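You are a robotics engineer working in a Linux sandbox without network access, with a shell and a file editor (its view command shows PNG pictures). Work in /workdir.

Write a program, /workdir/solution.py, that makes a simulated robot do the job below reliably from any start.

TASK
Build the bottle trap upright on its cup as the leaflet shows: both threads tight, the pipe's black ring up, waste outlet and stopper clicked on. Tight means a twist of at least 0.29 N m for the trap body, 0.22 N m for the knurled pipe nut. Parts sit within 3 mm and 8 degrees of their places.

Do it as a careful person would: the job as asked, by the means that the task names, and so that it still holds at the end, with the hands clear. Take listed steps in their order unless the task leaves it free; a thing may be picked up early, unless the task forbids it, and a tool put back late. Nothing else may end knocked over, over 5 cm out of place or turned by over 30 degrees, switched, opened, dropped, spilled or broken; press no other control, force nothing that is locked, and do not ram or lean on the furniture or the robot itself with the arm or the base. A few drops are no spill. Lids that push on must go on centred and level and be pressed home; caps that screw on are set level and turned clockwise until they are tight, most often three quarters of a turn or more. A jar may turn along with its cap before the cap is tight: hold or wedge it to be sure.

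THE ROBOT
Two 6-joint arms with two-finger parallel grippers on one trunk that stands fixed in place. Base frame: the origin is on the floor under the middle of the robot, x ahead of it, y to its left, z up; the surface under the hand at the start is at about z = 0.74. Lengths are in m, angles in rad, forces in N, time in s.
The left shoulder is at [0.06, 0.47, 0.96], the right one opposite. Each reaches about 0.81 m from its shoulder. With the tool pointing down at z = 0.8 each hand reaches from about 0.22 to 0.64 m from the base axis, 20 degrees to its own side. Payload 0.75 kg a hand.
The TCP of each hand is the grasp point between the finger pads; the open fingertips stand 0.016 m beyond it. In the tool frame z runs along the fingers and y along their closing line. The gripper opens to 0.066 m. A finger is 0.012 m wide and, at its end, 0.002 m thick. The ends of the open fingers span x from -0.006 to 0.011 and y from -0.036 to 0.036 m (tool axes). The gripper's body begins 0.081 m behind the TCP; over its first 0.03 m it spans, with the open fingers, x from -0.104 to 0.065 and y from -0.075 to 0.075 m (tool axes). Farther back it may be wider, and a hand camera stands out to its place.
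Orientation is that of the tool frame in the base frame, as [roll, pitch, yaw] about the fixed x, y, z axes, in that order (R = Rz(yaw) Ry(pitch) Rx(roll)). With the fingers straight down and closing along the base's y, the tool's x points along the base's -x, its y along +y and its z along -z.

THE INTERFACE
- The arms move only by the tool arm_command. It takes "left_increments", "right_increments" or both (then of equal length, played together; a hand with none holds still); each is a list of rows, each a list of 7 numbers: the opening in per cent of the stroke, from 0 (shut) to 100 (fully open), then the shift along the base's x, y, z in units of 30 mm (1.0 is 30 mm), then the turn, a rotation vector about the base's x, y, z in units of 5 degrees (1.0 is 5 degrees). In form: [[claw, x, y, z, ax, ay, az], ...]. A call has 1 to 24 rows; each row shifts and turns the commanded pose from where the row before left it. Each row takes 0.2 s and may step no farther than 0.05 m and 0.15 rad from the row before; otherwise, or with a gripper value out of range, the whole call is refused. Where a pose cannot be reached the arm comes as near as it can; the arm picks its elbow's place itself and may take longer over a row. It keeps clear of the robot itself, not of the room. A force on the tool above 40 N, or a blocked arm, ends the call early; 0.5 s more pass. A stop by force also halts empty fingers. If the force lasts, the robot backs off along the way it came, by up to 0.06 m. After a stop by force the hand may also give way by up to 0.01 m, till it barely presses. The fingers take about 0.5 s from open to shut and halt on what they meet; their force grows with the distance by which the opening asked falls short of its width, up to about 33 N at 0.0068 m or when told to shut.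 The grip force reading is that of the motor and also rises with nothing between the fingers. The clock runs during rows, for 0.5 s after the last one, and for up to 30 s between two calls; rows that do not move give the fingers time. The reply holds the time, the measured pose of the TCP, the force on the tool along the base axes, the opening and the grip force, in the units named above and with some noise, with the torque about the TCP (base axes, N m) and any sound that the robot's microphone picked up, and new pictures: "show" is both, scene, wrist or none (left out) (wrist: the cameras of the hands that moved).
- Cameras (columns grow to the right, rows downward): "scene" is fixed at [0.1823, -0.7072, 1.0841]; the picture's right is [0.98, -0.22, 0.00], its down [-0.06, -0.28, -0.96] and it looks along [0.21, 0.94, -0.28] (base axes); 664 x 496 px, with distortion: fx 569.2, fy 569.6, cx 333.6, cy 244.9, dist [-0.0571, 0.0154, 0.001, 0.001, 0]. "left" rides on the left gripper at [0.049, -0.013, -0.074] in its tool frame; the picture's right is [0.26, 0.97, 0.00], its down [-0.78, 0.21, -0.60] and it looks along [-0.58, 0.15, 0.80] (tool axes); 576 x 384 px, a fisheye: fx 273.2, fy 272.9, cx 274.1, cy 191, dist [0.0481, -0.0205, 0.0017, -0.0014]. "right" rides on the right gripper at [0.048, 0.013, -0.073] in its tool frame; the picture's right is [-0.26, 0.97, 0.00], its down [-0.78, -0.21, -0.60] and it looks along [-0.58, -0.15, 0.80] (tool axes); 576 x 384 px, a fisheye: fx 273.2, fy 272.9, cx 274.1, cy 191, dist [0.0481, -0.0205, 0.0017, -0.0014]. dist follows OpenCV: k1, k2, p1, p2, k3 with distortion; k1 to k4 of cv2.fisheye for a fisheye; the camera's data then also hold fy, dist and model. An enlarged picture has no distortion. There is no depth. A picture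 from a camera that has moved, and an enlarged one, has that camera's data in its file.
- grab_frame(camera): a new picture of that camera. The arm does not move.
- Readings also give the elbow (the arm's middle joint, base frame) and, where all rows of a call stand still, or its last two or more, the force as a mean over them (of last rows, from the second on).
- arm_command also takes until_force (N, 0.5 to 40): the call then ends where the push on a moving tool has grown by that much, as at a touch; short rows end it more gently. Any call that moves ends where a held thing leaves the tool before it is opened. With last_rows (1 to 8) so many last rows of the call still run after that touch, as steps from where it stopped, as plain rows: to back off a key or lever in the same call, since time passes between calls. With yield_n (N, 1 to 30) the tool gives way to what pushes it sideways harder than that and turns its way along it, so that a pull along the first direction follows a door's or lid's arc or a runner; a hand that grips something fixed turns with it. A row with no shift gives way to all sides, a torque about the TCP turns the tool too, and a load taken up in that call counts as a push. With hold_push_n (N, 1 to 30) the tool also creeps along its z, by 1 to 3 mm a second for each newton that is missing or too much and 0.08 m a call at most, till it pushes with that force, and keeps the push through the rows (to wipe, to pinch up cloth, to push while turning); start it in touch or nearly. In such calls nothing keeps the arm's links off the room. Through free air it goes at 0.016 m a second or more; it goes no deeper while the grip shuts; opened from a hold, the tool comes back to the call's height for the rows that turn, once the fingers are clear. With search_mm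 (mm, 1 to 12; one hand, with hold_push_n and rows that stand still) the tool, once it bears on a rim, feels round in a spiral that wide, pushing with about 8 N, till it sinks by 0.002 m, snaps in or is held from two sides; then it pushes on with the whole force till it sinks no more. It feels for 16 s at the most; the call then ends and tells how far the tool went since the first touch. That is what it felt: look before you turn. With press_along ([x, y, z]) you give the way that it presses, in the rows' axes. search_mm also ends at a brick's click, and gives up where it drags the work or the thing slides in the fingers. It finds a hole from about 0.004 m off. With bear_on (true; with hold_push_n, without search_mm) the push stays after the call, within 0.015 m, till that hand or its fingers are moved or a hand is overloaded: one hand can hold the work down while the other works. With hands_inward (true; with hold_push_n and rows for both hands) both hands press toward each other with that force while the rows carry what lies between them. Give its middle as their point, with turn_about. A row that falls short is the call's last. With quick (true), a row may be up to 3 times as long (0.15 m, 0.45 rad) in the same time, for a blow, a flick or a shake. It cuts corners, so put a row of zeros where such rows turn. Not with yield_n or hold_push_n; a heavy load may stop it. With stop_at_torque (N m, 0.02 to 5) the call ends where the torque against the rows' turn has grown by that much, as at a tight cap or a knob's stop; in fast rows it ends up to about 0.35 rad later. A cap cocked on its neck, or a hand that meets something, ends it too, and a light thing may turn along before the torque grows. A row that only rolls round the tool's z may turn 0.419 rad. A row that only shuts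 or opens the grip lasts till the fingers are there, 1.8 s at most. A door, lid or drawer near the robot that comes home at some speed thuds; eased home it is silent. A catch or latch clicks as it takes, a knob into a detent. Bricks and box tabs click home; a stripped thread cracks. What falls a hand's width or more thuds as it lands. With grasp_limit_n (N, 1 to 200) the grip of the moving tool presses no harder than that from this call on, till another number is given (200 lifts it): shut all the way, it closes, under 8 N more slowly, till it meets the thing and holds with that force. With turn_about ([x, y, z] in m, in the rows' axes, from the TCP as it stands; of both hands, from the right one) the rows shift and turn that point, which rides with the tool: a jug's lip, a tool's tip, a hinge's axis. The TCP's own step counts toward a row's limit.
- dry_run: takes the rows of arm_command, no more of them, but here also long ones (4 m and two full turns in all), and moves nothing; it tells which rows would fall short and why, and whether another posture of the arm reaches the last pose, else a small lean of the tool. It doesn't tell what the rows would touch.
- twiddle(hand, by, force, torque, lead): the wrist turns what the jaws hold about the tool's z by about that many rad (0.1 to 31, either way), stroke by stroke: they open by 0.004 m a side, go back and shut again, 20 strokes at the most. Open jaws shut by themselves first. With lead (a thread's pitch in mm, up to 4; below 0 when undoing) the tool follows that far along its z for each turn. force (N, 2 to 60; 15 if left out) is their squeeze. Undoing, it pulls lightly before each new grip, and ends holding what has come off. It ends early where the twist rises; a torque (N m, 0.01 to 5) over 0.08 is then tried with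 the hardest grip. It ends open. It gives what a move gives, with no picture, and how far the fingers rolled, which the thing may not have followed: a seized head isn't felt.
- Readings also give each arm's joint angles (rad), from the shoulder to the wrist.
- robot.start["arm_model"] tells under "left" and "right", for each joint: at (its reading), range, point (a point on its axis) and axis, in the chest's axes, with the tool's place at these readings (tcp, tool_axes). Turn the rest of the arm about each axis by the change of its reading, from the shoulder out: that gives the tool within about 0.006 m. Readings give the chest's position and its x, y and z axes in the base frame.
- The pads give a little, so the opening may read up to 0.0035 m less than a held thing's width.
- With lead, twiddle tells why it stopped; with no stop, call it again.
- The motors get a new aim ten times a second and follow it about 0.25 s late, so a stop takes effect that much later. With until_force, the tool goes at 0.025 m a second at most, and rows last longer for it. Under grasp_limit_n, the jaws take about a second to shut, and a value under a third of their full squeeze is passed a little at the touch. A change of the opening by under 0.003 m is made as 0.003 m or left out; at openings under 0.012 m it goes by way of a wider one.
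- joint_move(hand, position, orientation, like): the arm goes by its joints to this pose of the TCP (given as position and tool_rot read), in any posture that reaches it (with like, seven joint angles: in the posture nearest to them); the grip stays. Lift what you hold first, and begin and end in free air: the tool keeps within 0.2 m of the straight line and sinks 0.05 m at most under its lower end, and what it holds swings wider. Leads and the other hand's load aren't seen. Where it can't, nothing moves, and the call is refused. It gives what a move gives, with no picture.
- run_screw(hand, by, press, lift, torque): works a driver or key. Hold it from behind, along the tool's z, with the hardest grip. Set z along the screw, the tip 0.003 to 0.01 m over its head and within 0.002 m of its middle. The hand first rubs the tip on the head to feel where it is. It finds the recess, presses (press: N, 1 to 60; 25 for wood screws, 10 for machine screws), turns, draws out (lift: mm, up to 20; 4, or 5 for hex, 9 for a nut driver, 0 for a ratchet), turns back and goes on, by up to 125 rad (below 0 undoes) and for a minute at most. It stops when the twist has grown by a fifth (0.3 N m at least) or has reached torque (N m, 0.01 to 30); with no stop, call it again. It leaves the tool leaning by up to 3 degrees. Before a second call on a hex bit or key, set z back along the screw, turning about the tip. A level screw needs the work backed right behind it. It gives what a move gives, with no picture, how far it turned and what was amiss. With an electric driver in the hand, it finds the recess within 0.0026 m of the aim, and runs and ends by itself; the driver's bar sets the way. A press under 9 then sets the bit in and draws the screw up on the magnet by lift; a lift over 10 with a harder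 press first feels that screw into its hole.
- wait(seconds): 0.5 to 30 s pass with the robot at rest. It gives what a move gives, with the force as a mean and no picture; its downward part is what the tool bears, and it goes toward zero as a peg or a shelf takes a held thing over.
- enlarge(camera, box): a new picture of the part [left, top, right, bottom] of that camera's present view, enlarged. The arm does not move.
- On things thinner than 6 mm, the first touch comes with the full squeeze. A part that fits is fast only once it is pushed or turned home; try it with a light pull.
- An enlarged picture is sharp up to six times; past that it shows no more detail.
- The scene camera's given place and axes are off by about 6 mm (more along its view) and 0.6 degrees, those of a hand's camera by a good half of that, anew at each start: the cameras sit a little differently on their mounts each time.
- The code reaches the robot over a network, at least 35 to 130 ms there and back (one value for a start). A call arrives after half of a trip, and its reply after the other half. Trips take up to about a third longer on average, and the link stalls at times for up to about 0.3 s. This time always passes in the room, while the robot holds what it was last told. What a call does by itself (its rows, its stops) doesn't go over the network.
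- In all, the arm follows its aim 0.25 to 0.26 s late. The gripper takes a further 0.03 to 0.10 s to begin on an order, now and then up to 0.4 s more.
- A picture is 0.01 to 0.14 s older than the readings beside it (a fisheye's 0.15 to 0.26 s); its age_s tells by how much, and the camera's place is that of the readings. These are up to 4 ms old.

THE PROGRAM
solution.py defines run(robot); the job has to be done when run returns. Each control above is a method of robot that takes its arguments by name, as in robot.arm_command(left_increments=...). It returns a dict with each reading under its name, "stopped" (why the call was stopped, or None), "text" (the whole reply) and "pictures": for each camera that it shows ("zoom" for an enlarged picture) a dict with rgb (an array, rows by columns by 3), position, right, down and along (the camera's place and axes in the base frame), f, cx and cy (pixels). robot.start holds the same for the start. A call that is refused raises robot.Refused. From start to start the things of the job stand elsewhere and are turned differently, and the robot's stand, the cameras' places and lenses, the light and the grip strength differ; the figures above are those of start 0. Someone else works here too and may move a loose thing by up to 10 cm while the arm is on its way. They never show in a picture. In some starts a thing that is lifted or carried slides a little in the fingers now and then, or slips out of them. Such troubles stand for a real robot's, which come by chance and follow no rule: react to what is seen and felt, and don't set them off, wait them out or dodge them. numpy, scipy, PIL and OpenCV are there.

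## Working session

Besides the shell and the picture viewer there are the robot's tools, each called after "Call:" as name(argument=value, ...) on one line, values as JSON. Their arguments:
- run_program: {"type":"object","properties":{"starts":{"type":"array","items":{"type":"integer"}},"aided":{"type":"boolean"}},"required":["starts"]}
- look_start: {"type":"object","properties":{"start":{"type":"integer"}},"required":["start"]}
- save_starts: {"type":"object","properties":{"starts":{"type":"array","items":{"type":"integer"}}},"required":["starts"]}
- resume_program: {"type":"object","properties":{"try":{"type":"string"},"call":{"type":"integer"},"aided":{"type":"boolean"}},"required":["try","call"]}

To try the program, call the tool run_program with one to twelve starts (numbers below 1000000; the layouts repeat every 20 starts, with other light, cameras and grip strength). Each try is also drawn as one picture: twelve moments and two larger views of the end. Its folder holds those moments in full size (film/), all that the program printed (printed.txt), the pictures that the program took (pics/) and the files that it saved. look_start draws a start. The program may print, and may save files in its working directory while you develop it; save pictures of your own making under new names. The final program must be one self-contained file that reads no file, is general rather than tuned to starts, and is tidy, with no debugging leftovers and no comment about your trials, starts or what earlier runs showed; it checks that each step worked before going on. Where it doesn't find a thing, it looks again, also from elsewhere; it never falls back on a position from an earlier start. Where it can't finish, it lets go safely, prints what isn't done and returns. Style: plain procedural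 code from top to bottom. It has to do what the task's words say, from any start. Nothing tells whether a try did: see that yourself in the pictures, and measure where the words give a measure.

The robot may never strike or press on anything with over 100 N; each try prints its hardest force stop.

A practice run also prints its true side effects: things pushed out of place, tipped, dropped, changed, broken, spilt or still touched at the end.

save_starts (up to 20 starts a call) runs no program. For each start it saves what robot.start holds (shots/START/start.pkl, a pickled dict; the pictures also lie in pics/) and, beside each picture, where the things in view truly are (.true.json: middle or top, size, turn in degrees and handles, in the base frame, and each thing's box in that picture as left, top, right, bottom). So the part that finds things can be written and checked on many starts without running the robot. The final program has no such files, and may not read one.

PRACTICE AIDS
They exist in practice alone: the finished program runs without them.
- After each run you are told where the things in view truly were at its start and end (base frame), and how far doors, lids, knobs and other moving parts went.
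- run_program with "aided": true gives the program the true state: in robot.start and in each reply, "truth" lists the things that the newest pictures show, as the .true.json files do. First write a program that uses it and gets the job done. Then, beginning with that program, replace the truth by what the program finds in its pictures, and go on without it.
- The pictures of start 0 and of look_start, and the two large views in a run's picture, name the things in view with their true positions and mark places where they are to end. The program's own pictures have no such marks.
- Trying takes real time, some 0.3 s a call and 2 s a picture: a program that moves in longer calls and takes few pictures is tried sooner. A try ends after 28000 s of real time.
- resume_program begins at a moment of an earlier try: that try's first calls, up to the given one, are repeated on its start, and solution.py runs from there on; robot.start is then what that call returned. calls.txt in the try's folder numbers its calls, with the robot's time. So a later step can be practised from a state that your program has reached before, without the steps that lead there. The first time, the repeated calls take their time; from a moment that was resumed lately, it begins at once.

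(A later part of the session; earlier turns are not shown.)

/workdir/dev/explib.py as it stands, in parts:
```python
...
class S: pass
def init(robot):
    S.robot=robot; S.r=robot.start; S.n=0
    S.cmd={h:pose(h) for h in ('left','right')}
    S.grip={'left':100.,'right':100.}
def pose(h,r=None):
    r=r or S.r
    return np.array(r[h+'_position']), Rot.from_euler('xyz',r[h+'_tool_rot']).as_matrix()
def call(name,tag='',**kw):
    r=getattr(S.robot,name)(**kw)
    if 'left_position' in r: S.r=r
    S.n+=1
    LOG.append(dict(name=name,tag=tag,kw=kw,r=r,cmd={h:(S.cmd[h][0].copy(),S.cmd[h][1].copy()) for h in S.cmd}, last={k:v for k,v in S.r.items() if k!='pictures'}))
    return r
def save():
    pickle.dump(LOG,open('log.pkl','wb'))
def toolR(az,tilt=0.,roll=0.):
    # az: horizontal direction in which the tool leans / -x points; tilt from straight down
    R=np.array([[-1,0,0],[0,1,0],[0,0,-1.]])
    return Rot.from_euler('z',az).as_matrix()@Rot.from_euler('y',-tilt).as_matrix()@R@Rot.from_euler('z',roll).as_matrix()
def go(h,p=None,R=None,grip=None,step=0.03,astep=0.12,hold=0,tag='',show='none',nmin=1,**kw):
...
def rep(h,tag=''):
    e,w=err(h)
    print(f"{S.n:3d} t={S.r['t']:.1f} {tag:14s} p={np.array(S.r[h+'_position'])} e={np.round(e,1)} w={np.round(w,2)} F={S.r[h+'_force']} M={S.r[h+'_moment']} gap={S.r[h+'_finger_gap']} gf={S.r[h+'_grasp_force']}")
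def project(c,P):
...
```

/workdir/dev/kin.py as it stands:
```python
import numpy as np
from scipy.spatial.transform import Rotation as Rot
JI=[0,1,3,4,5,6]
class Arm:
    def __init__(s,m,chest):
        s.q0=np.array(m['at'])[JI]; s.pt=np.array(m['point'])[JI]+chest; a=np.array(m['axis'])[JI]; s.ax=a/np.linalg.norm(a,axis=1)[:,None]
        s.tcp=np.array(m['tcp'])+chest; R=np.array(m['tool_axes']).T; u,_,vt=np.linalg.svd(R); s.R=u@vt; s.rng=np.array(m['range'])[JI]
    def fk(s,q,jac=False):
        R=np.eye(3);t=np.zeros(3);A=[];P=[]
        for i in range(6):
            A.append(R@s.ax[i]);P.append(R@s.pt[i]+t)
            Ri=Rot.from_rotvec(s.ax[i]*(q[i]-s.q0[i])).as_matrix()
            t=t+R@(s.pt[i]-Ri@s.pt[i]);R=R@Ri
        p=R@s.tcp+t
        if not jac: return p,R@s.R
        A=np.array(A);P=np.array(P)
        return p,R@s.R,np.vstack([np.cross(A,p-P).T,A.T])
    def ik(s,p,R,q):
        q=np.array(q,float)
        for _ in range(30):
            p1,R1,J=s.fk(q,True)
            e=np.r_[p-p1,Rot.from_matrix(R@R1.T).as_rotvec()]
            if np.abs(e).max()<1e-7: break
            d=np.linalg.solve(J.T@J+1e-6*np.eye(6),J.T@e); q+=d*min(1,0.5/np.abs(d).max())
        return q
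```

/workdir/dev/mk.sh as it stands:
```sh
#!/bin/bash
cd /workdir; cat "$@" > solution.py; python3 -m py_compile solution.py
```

View /workdir/view/a.png

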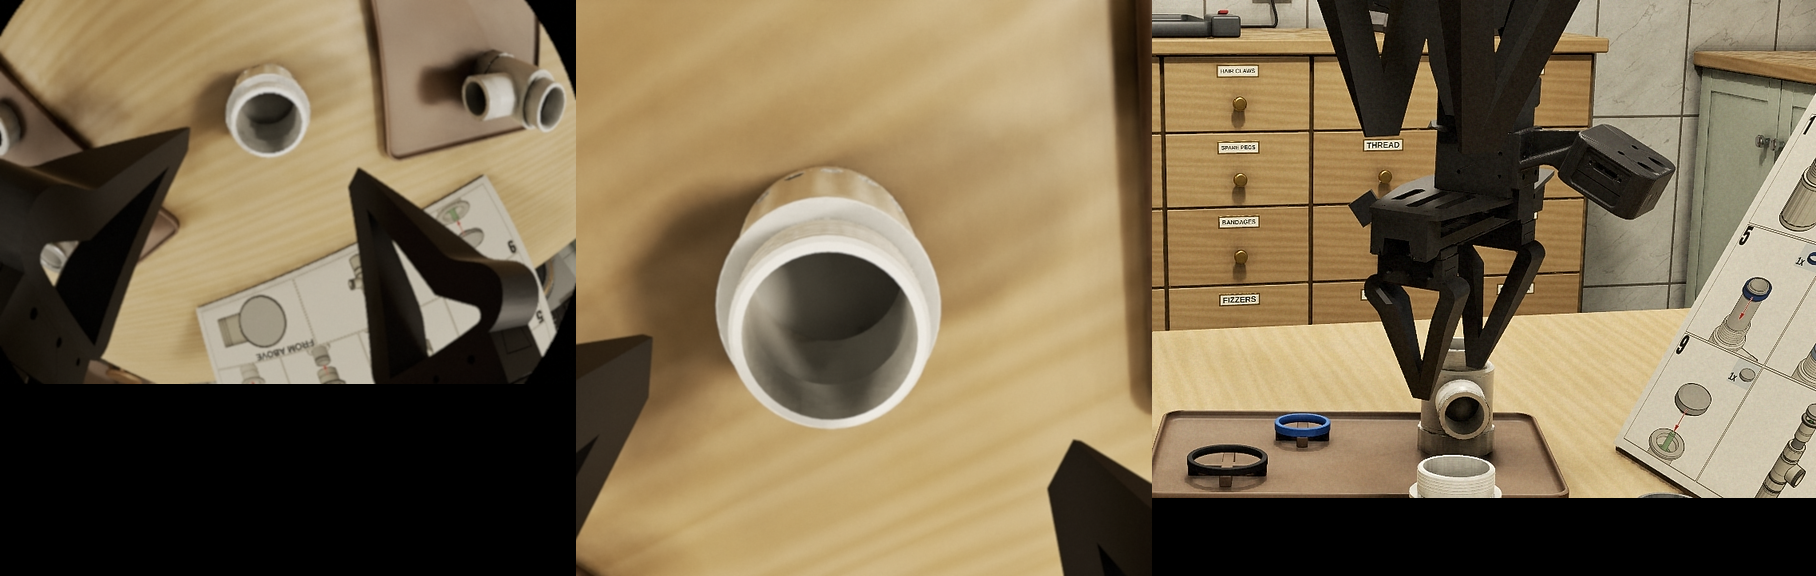

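```bash
cd /workdir
python3 -c "
import cv2, numpy as np, json
ims=[cv2.imread(f'shots/{i}/pics/000_scene.png') for i in range(6,20)]
ims=[cv2.resize(i[120:],None,fx=.75,fy=.75,interpolation=cv2.INTER_AREA) for i in ims]
while len(ims)<16: ims.append(ims[0]*0)
cv2.imwrite('view/a.png', np.vstack([np.hstack(ims[k:k+4]) for k in range(0,16,4)]))
for i in range(20):
    c=json.load(open(f'shots/{i}/pics/000_scene.json')); l=json.load(open(f'shots/{i}/pics/000_left.json'))
    import pickle; s=pickle.load(open(f'shots/{i}/start.pkl','rb'))
    print(i,c['position'],c['f'],l['f'],l['cx'],l['cy'],s['left_position'],s['left_tool_rot'],s['right_position'],s['right_tool_rot'],s['chest position'])
"
```

```text
0 [0.1823, -0.7072, 1.0841] 569.2 273.2 274.1 191.0 [0.3442, 0.0759, 1.0328] [3.126, -0.01, 3.138] [0.3198, -0.1493, 1.0498] [-3.131, -0.01, -3.136] [-0.0002, 0.0001, 0.9599]
1 [0.0804, 0.9834, 1.1112] 631.0 273.2 274.1 191.0 [0.332, 0.3024, 1.0929] [3.133, -0.012, 3.142] [0.3509, -0.0255, 0.9663] [-3.126, -0.009, -3.136] [0.0001, 0.0001, 0.9599]
2 [0.0928, -0.6212, 1.1733] 631.0 273.2 274.1 191.0 [0.3198, 0.15, 1.0112] [3.13, -0.009, 3.138] [0.3699, -0.1915, 1.0228] [-3.136, -0.012, -3.137] [-0.0001, 0.0001, 0.96]
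3 [0.2414, 0.9095, 1.0861] 583.7 273.2 274.1 191.0 [0.3155, 0.1595, 1.087] [3.129, -0.009, 3.14] [0.3177, -0.1546, 1.0674] [-3.129, -0.007, -3.138] [0.0, -0.0, 0.96]
4 [0.1702, 0.9385, 1.0874] 594.4 273.2 274.1 191.0 [0.2599, 0.1277, 1.0738] [3.129, -0.007, 3.14] [0.3426, -0.0814, 0.9931] [-3.127, -0.009, -3.136] [-0.0001, 0.0001, 0.9603]
5 [0.177, 0.7299, 1.242] 536.6 273.2 274.1 191.0 [0.3459, 0.0664, 0.9666] [3.126, -0.01, 3.138] [0.3918, -0.3379, 1.0393] [-3.138, -0.012, -3.14] [-0.0001, -0.0002, 0.9601]
6 [0.1044, -1.0068, 1.3424] 631.0 273.2 274.1 191.0 [0.3468, 0.0593, 0.9674] [3.129, -0.009, 3.137] [0.3472, -0.2326, 1.0718] [-3.133, -0.01, -3.138] [0.0, -0.0, 0.96]
7 [-0.1694, -0.3428, 1.2235] 631.0 273.2 274.1 191.0 [0.4203, 0.334, 1.0448] [3.136, -0.014, -3.142] [0.3491, -0.0452, 0.996] [-3.128, -0.01, -3.137] [0.0001, -0.0001, 0.9598]
8 [-0.102, -0.4619, 1.0824] 631.0 273.2 274.1 191.0 [0.3817, 0.2469, 1.0487] [3.133, -0.012, 3.138] [0.3303, -0.1237, 0.9996] [-3.129, -0.008, -3.138] [-0.0001, -0.0001, 0.9602]
9 [0.1439, 1.2129, 1.2232] 631.0 273.2 274.1 191.0 [0.2779, 0.0793, 1.0819] [3.128, -0.007, 3.138] [0.3204, -0.1466, 1.043] [-3.131, -0.012, -3.138] [-0.0001, -0.0, 0.9598]
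10 [-0.4984, -0.4486, 1.2838] 631.0 273.2 274.1 191.0 [0.3664, 0.2963, 1.0769] [3.135, -0.012, 3.14] [0.342, -0.0821, 0.9673] [-3.127, -0.007, -3.138] [-0.0002, 0.0, 0.9599]
11 [-0.0287, -0.4531, 1.2239] 603.3 273.2 274.1 191.0 [0.438, 0.2954, 0.9983] [3.137, -0.014, 3.14] [0.2816, -0.0622, 1.049] [-3.127, -0.005, -3.138] [-0.0, 0.0, 0.9601]
12 [-0.1906, -0.4789, 1.0864] 631.0 273.2 274.1 191.0 [0.3326, 0.1185, 1.0174] [3.129, -0.011, 3.138] [0.3213, -0.1444, 1.0167] [-3.131, -0.013, -3.137] [0.0, 0.0001, 0.9601]
13 [0.209, 0.8744, 1.1059] 592.8 273.2 274.1 191.0 [0.373, 0.1875, 1.0207] [3.131, -0.012, 3.14] [0.3634, -0.2051, 1.0023] [-3.131, -0.011, -3.138] [-0.0001, 0.0001, 0.9599]
14 [0.1594, 0.9357, 1.1661] 564.0 273.2 274.1 191.0 [0.3192, 0.1511, 1.0168] [3.129, -0.009, 3.138] [0.3402, -0.0911, 0.9673] [-3.129, -0.009, -3.136] [0.0002, -0.0002, 0.96]
15 [0.2032, 0.8881, 1.1803] 576.3 273.2 274.1 191.0 [0.3252, 0.1382, 1.0025] [3.129, -0.009, 3.14] [0.3087, -0.1716, 1.0646] [-3.133, -0.01, -3.136] [-0.0002, 0.0002, 0.96]
16 [0.065, 1.1604, 1.2525] 631.0 273.2 274.1 191.0 [0.336, 0.1067, 1.0162] [3.129, -0.01, 3.138] [0.362, -0.2077, 1.0413] [-3.131, -0.011, -3.138] [-0.0, -0.0, 0.96]
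17 [-0.2314, -0.2855, 1.1451] 631.0 273.2 274.1 191.0 [0.3166, 0.157, 1.0338] [3.128, -0.01, 3.138] [0.281, -0.0661, 1.0552] [-3.127, -0.007, -3.138] [-0.0, 0.0, 0.9599]
18 [0.2153, -0.9651, 1.2775] 631.0 273.2 274.1 191.0 [0.3279, 0.1322, 1.0586] [3.131, -0.009, 3.138] [0.333, -0.1159, 1.0443] [-3.127, -0.009, -3.136] [-0.0, -0.0001, 0.96]
19 [0.0318, 1.1313, 1.2921] 631.0 273.2 274.1 191.0 [0.2766, 0.0832, 1.0724] [3.127, -0.007, 3.14] [0.3534, -0.2229, 1.0335] [-3.135, -0.01, -3.136] [-0.0001, -0.0001, 0.96]
```

View /workdir/view/a.png

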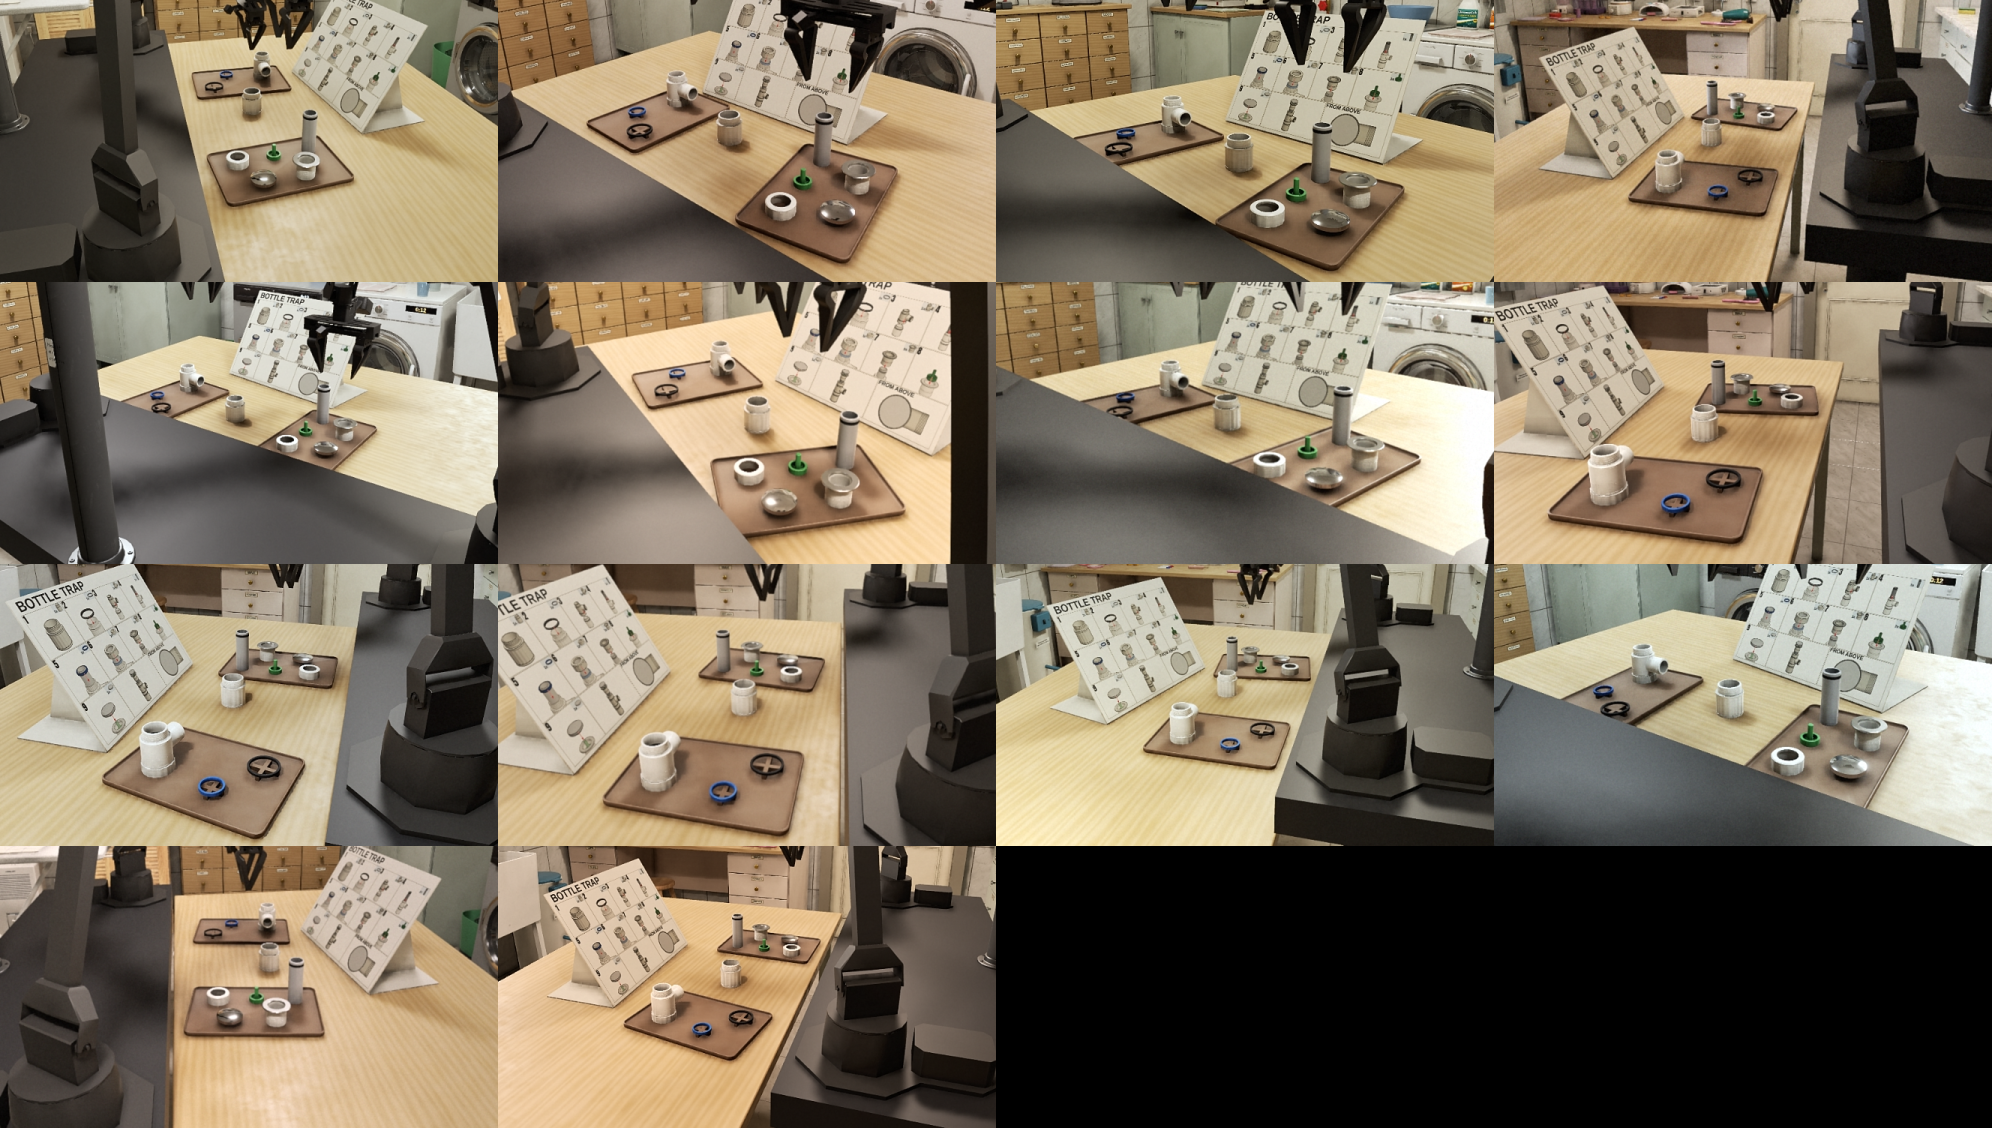

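```bash
cd /workdir && cat >> dev/explib.py <<'E'
SH={'left':np.array([0.06,0.47,0.96]),'right':np.array([0.06,-0.47,0.96])}
def azim(h,p): return math.atan2(p[1]-SH[h][1],p[0]-SH[h][0])
def mount(h):
    c=S.robot.start['pictures'][h]; p,R=pose(h,S.robot.start)
    return R.T@(c['position']-p), R.T@np.array([c['right'],c['down'],c['along']]).T
def camnow(h):
    c=dict(S.robot.start['pictures'][h]); t,M=mount(h); p,R=pose(h)
    A=R@M; c.update(position=p+R@t,right=A[:,0],down=A[:,1],along=A[:,2]); return c
def zoom_at(h,P,rad,tag='',pad=20):
    c=camnow(h); u,v=project(c,np.array(P))[0]; half=max(48,273*rad/np.linalg.norm(c['position']-P)+pad); half=min(half,190)
    u=np.clip(u,half,576-half); v=np.clip(v,half,384-half)
    return call('enlarge',tag,camera=h,box=[int(u-half),int(v-half),int(u+half),int(v+half)])
def jm(h,p,R,tag=''):
    S.cmd[h]=(np.array(p,float),R)
    return call('joint_move',tag,hand=h,position=[float(v) for v in p],orientation=[float(v) for v in Rot.from_matrix(R).as_euler('xyz')])
def truth(r=None):
    return {t['name']:t for t in (r or S.robot.start)['truth']}
E
cat > dev/e2.py <<'E'
def run(robot):
    init(robot); T=truth()
    for h,park,names in (('left',[0.3,0.45,1.0],['trap cup','trap body','pipe washer','cup seal']),('right',[0.3,-0.4,1.0],['knurled pipe nut','mushroom stopper','waste outlet','hair sieve','inlet pipe'])):
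        o='right' if h=='left' else 'left'
        pk=[0.3,-0.4,1.0] if o=='right' else [0.3,0.45,1.0]
        go(o,pk,toolR(azim(o,pk)))
        p=pose(h)[0]+[0,0,-0.02]
        r=jm(h,p,toolR(azim(h,p))); print(r['text'][:300]); rep(h,'jm')
        for n in names:
            c=np.array(T[n]['centre']); top=T[n]['foot_top_z'][1]; az=azim(h,c); d=np.array([math.cos(az),math.sin(az),0])
            rad=np.linalg.norm(T[n]['size'][1:])/2
            go(h,[*(c-0.02*d)[:2],max(top+0.06,0.88)],toolR(az,0.1 if h=='right' else 0))
            go(h,[*(c-0.01*d)[:2],top+0.05],hold=2,show='wrist',tag=n); rep(h,n)
            zoom_at(h,c,rad,n)
            go(h,[*(c-0.02*d)[:2],0.89])
            go(h,[*(c-0.1*d)[:2],0.875],toolR(az,0.55),hold=2,show='wrist',tag=n); rep(h,n)
            zoom_at(h,c,rad,n)
            go(h,[*(c-0.05*d)[:2],0.9],toolR(az,0.2))
    save()
E
dev/mk.sh dev/explib.py dev/e2.py
```

```text
(no output)
```

Call:
run_program(starts=[0], aided=true)

```text
start 0: the program ran to its end; ended at 71 s after 67 calls; force stops 0; side effects: none; picture: runs/004_start0/film.png
truly, at the start (base frame, m): trap cup middle [0.449, 0.11, 0.77], turned -66.0 degrees; cup seal middle [0.343, 0.283, 0.755], turned -103.0 degrees; inlet pipe middle [0.486, -0.089, 0.795], turned -78.0 degrees; pipe washer middle [0.409, 0.35, 0.756], turned -103.0 degrees; hair sieve middle [0.403, -0.108, 0.762], turned -78.0 degrees; trap body middle [0.51, 0.297, 0.783], turned -103.0 degrees; knurled pipe nut middle [0.32, -0.126, 0.755], turned -78.0 degrees; waste outlet middle [0.46, -0.182, 0.765], turned -78.0 degrees; mushroom stopper middle [0.368, -0.203, 0.755], turned -78.0 degrees; brown waste tray middle [0.407, -0.148, 0.745], turned -78.0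 degrees; brown trap tray middle [0.434, 0.303, 0.746], turned -103.0 degrees; bottle trap leaflet middle [0.741, 0.095, 0.873], turned -85.0 degrees
truly, at the end (base frame, m): trap cup middle [0.458, 0.02, 0.77], turned -66.0 degrees; cup seal middle [0.343, 0.283, 0.755], turned -103.0 degrees; inlet pipe middle [0.486, -0.089, 0.795], turned -78.0 degrees; pipe washer middle [0.409, 0.35, 0.756], turned -103.0 degrees; hair sieve middle [0.403, -0.108, 0.762], turned -78.0 degrees; trap body middle [0.51, 0.297, 0.783], turned -103.0 degrees; knurled pipe nut middle [0.32, -0.126, 0.755], turned -78.0 degrees; waste outlet middle [0.46, -0.182, 0.765], turned -78.0 degrees; mushroom stopper middle [0.368, -0.203, 0.755], turned -78.0 degrees; brown waste tray middle [0.407, -0.148, 0.745], turned -78.0 degrees; brown trap tray middle [0.434, 0.303, 0.746], turned -103.0 degrees; bottle trap leaflet middle [0.741, 0.095, 0.873], turned -85.0 degrees
, 0.1, 0.8] M=[0.08, 0.1, -0.01] gap=0.066 gf=0.0
 21 t=24.1 pipe washer    p=[0.3147 0.384  0.8706] e=[ 0.3  1.5 -4.4] w=[0.29 0.75 0.11] F=[4.1, -1.0, -2.0] M=[-0.06, -0.08, 0.03] gap=0.066 gf=0.0
 25 t=28.1 cup seal       p=[0.3344 0.2884 0.806 ] e=[-0.3 -0.1 -2. ] w=[ 0.18  0.23 -0.21] F=[0.4, -0.4, 2.7] M=[0.07, 0.12, -0.02] gap=0.066 gf=0.0
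 28 t=31.3 cup seal       p=[0.2591 0.3393 0.8714] e=[-0.5  1.2 -3.6] w=[0.8  0.71 0.13] F=[3.0, -1.8, -1.1] M=[0.08, 0.09, 0.03] gap=0.066 gf=0.0
t: 35.2
left_position: [0.2983, 0.4498, 0.9908]
left_tool_rot: [3.14, -0.025, 3.052]
left_force: [0.9, -0.5, -3.2]
left_moment: [-0.06, -0.12, 0.03]
left_finger_gap: 0.066
left_grasp_force: 0.0
left_joint angles: [0.087, -0.351, 0.0, 2.164, -0.002, 1.354, -0.002]
left_elbow: [0.0131, 0.474, 1.262]
r
 32 t=35.2 jm             p=[ 0.2989 -0.4002  0.9826] e=[-0.6 -0.2  0.4] w=[ 0.3   0.33 -0.27] F=[0.4, 0.4, 2.0] M=[-0.01, 0.14, 0.01] gap=0.066 gf=0.1
 34 t=39.3 knurled pipe nut p=[ 0.3115 -0.135   0.8145] e=[-2.5 -1.  -0.5] w=[-0.25  0.23 -0.11] F=[1.1, -0.2, 2.7] M=[-0.12, 0.12, 0.02] gap=0.066 gf=0.1
 37 t=42.3 knurled pipe nut p=[ 0.2582 -0.2078  0.8682] e=[-1.5 -2.  -6.8] w=[-0.95  0.74  0.01] F=[3.5, 3.4, -0.8] M=[-0.15, 0.12, -0.03] gap=0.066 gf=0.1
 41 t=46.3 mushroom stopper p=[ 0.3579 -0.2098  0.8131] e=[-2.5 -0.2 -0.9] w=[-0.24  0.24  0.25] F=[0.6, 1.5, 3.1] M=[-0.13, 0.08, 0.05] gap=0.066 gf=0.1
 44 t=49.3 mushroom stopper p=[ 0.2902 -0.2685  0.8688] e=[-2.2  0.  -6.2] w=[-0.95  1.22  0.01] F=[2.9, 3.2, -0.1] M=[-0.1, 0.15, 0.03] gap=0.066 gf=0.0
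 48 t=53.5 waste outlet   p=[ 0.4466 -0.1917  0.8274] e=[-5.3 -3.9 -7.6] w=[-0.95  1.15  0.14] F=[-5.0, -3.0, 1.4] M=[-0.07, 0.1, 0.04] gap=0.066 gf=0.0
 51 t=56.3 waste outlet   p=[ 0.3766 -0.2409  0.8679] e=[-2.2 -0.5 -7.1] w=[-0.9   1.12 -0.19] F=[4.2, 2.6, -1.3] M=[-0.08, 0.12, -0.03] gap=0.066 gf=0.0
 55 t=60.3 hair sieve     p=[ 0.392  -0.1201  0.8222] e=[-4.1 -4.8 -6.8] w=[-0.77  0.69  0.07] F=[-0.3, -1.2, 1.8] M=[-0.13, 0.07, -0.01] gap=0.066 gf=0.0
 58 t=63.3 hair sieve     p=[ 0.3317 -0.1841  0.8637] e=[ -2.5  -3.5 -11.3] w=[-1.31  1.28 -0.26] F=[3.0, 3.8, -0.7] M=[-0.09, 0.15, -0.03] gap=0.066 gf=0.1
 62 t=67.2 inlet pipe     p=[ 0.4749 -0.0991  0.8844] e=[ -3.6  -3.4 -10.6] w=[-0.81  1.04  0.12] F=[-6.7, -6.5, 0.1] M=[0.12, -0.14, -0.04] gap=0.066 gf=0.0
 65 t=69.8 inlet pipe     p=[ 0.4085 -0.1576  0.8589] e=[ -3.   -1.9 -16.1] w=[-1.4   1.59  0.01] F=[4.6, 4.0, -2.1] M=[-0.08, 0.1, 0.05] gap=0.066 gf=0.1
```

```bash
cd /workdir && cat > dev/sheet.py <<'E'
import cv2, numpy as np, sys
def sheet(ims,cols,w,out='view/a.png',labels=None):
    t=[]
    for k,i in enumerate(ims):
        if isinstance(i,str): i=cv2.imread(i)
        i=cv2.resize(i,(w,int(round(i.shape[0]*w/i.shape[1]))),interpolation=cv2.INTER_AREA if i.shape[1]>w else cv2.INTER_CUBIC)
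        if labels: cv2.putText(i,str(labels[k]),(4,16),0,0.5,(0,0,0),3); cv2.putText(i,str(labels[k]),(4,16),0,0.5,(0,255,255),1)
        t.append(i)
    rows=[]
    for k in range(0,len(t),cols):
        h=max(i.shape[0] for i in t[k:k+cols]); r=np.zeros((h,w*cols,3),np.uint8)
        for j,i in enumerate(t[k:k+cols]): r[:i.shape[0],j*w:j*w+w]=i
        rows.append(r)
    cv2.imwrite(out,np.vstack(rows))
if __name__=='__main__':
    fs=sys.argv[3:]; sheet(fs,int(sys.argv[1]),int(sys.argv[2]),labels=[f.split('/')[-1][:-4] for f in fs])
E
python3 dev/sheet.py 6 330 runs/004_start0/pics/*zoom.png; cp view/a.png view/b.png; python3 dev/sheet.py 5 400 $(ls runs/004_start0/pics/*{left,right}.png | sort)
```

```text
(no output)
```

View /workdir/view/a.png

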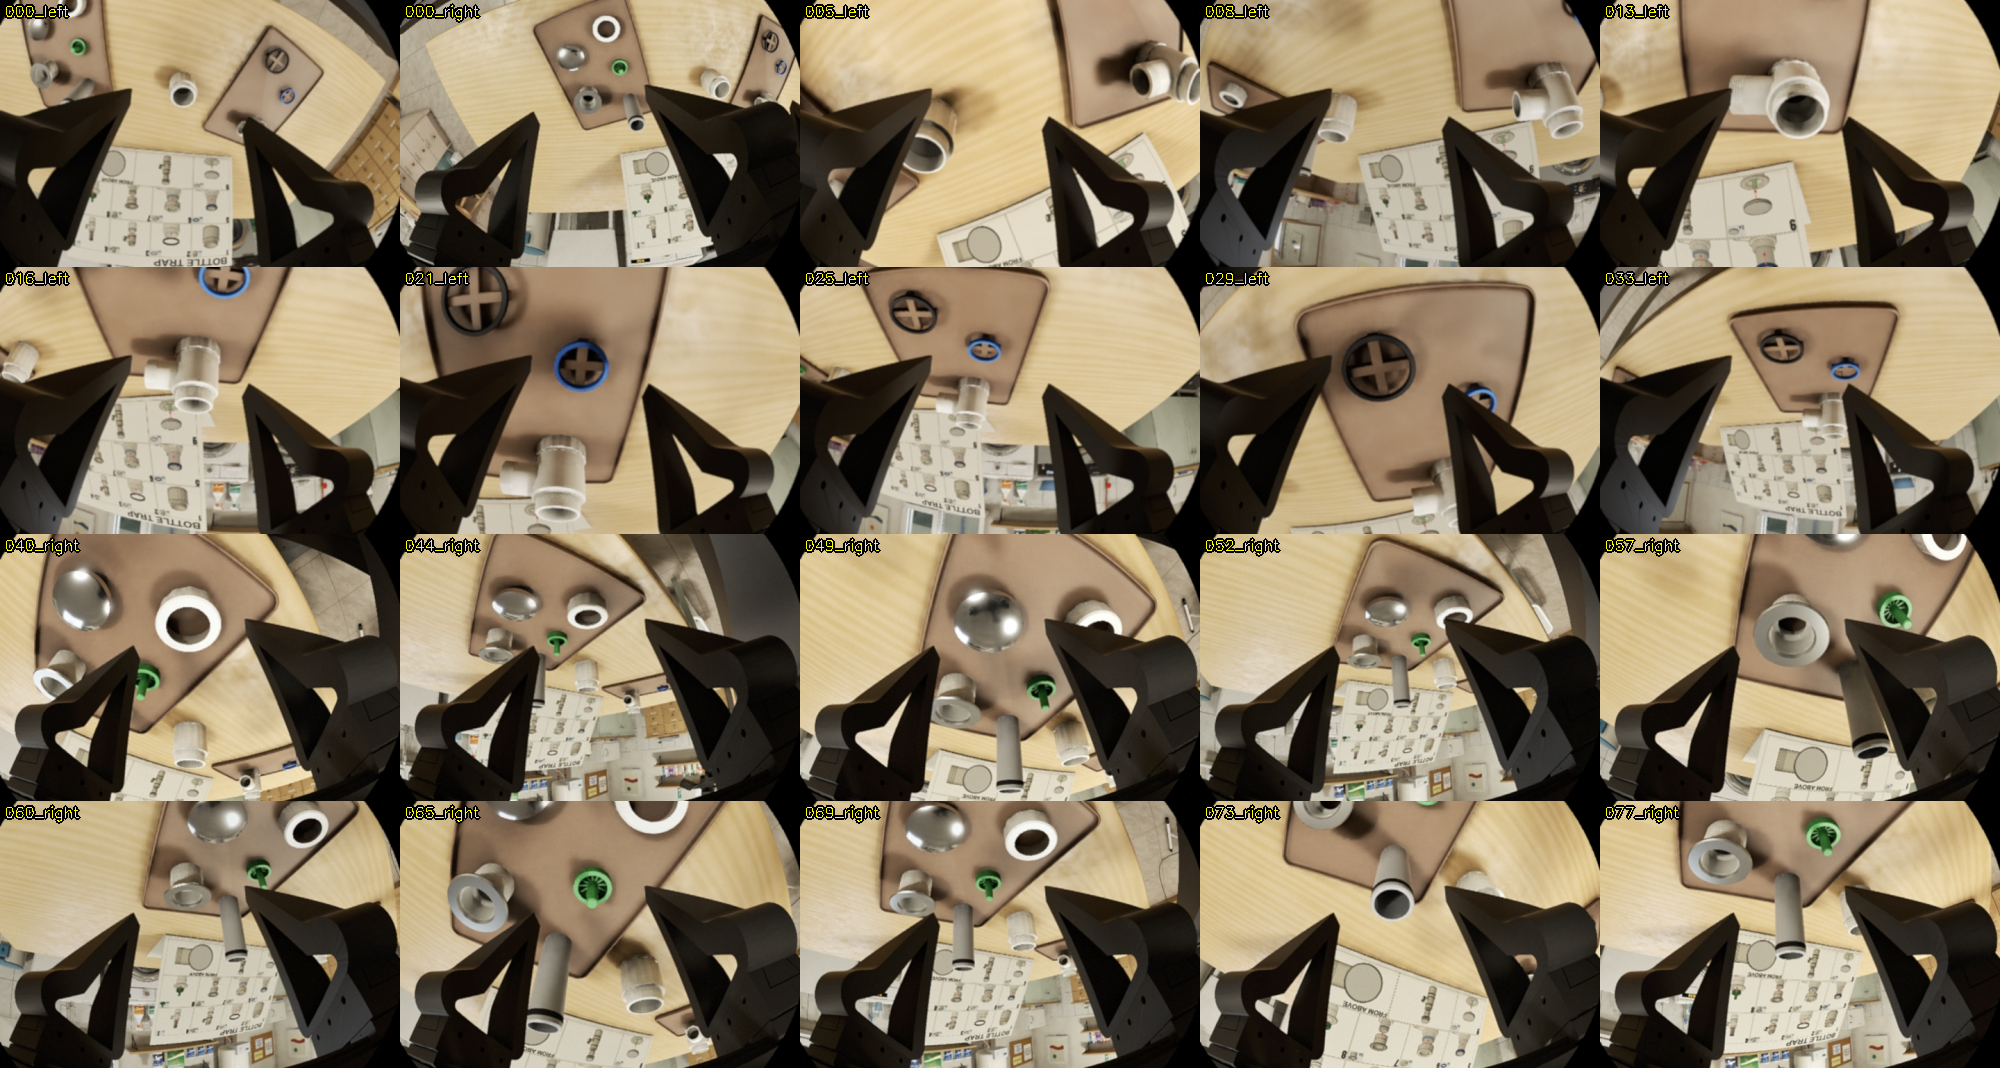

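View /workdir/view/b.png

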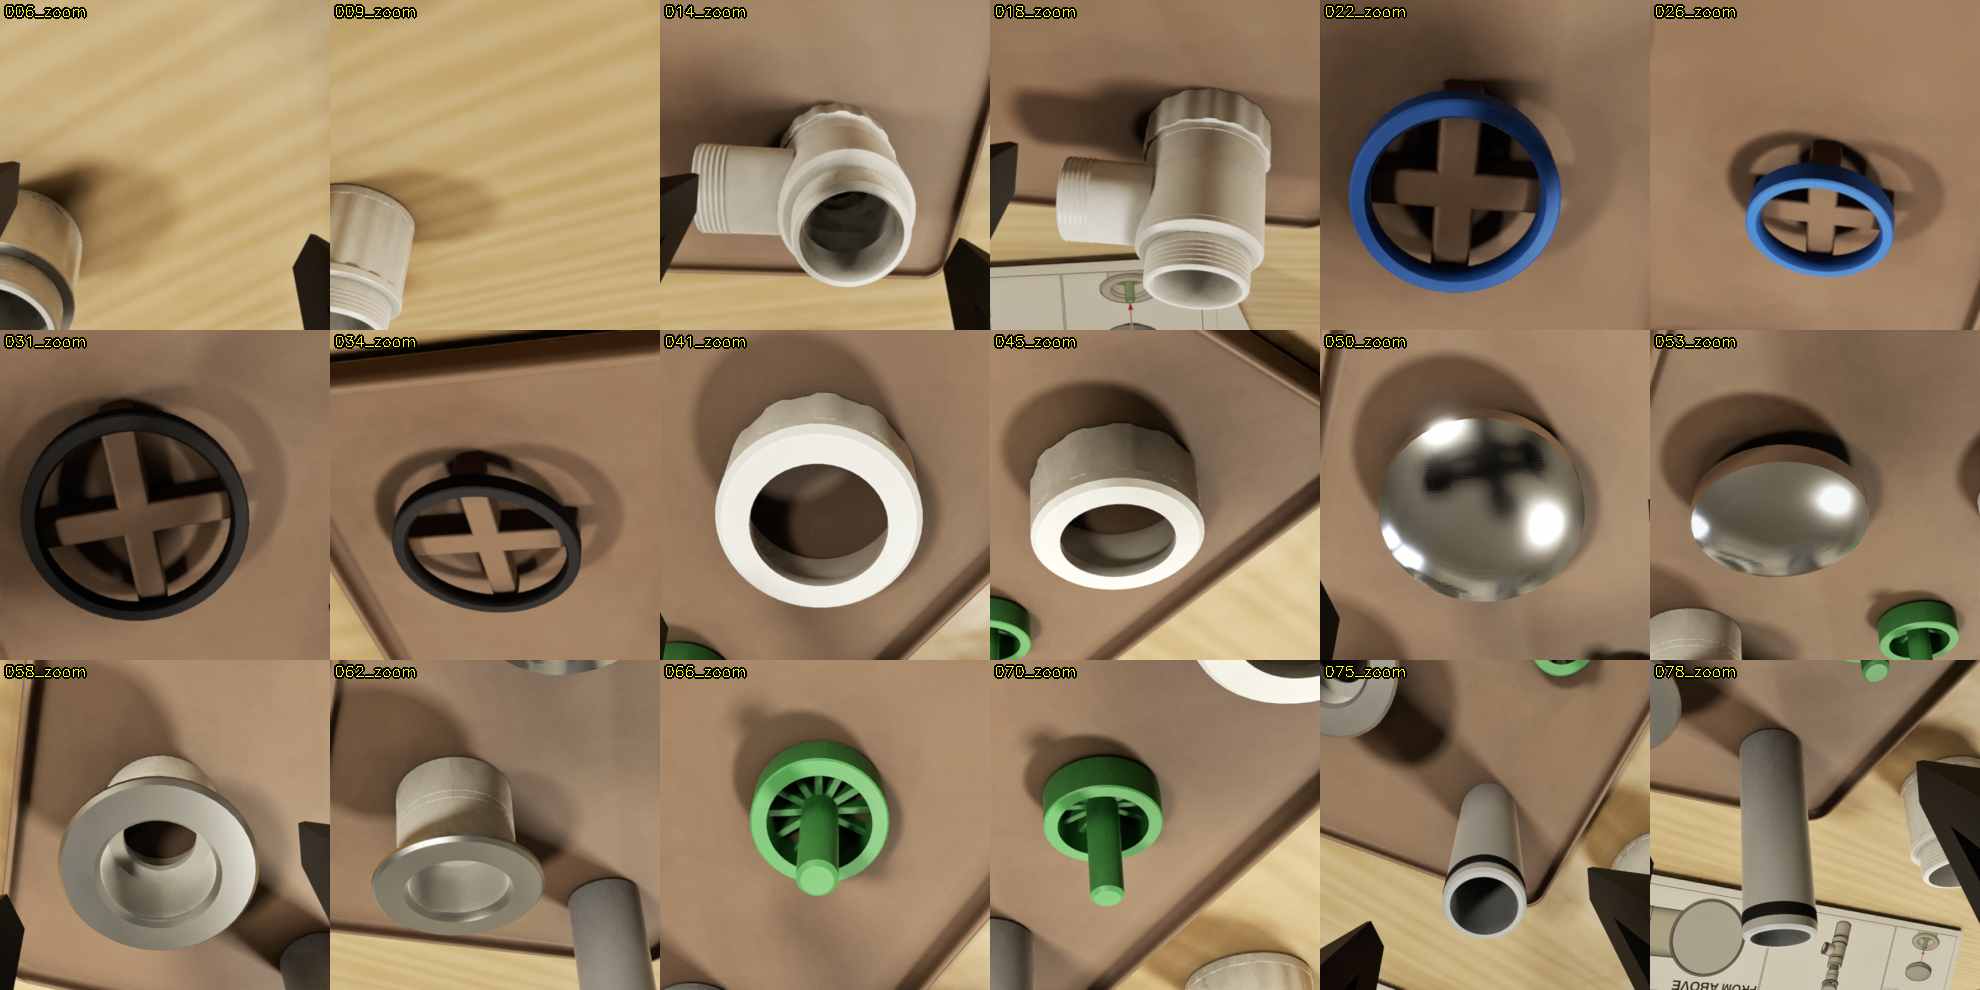

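```bash
cd /workdir && d=runs/004_start0/pics; python3 dev/sheet.py 3 660 $d/018_zoom.png $d/022_zoom.png $d/045_zoom.png $d/058_zoom.png $d/062_zoom.png $d/078_zoom.png; cat $d/018_zoom.json
```

```text
{"position": [0.3362, 0.3488, 0.9051], "right": [0.1455, 0.9814, -0.1249], "down": [0.4269, 0.0515, 0.9028], "along": [0.8925, -0.1847, -0.4115], "f": 917.8, "cx": 342.6, "cy": 473.8, "age_s": 0.215}
```

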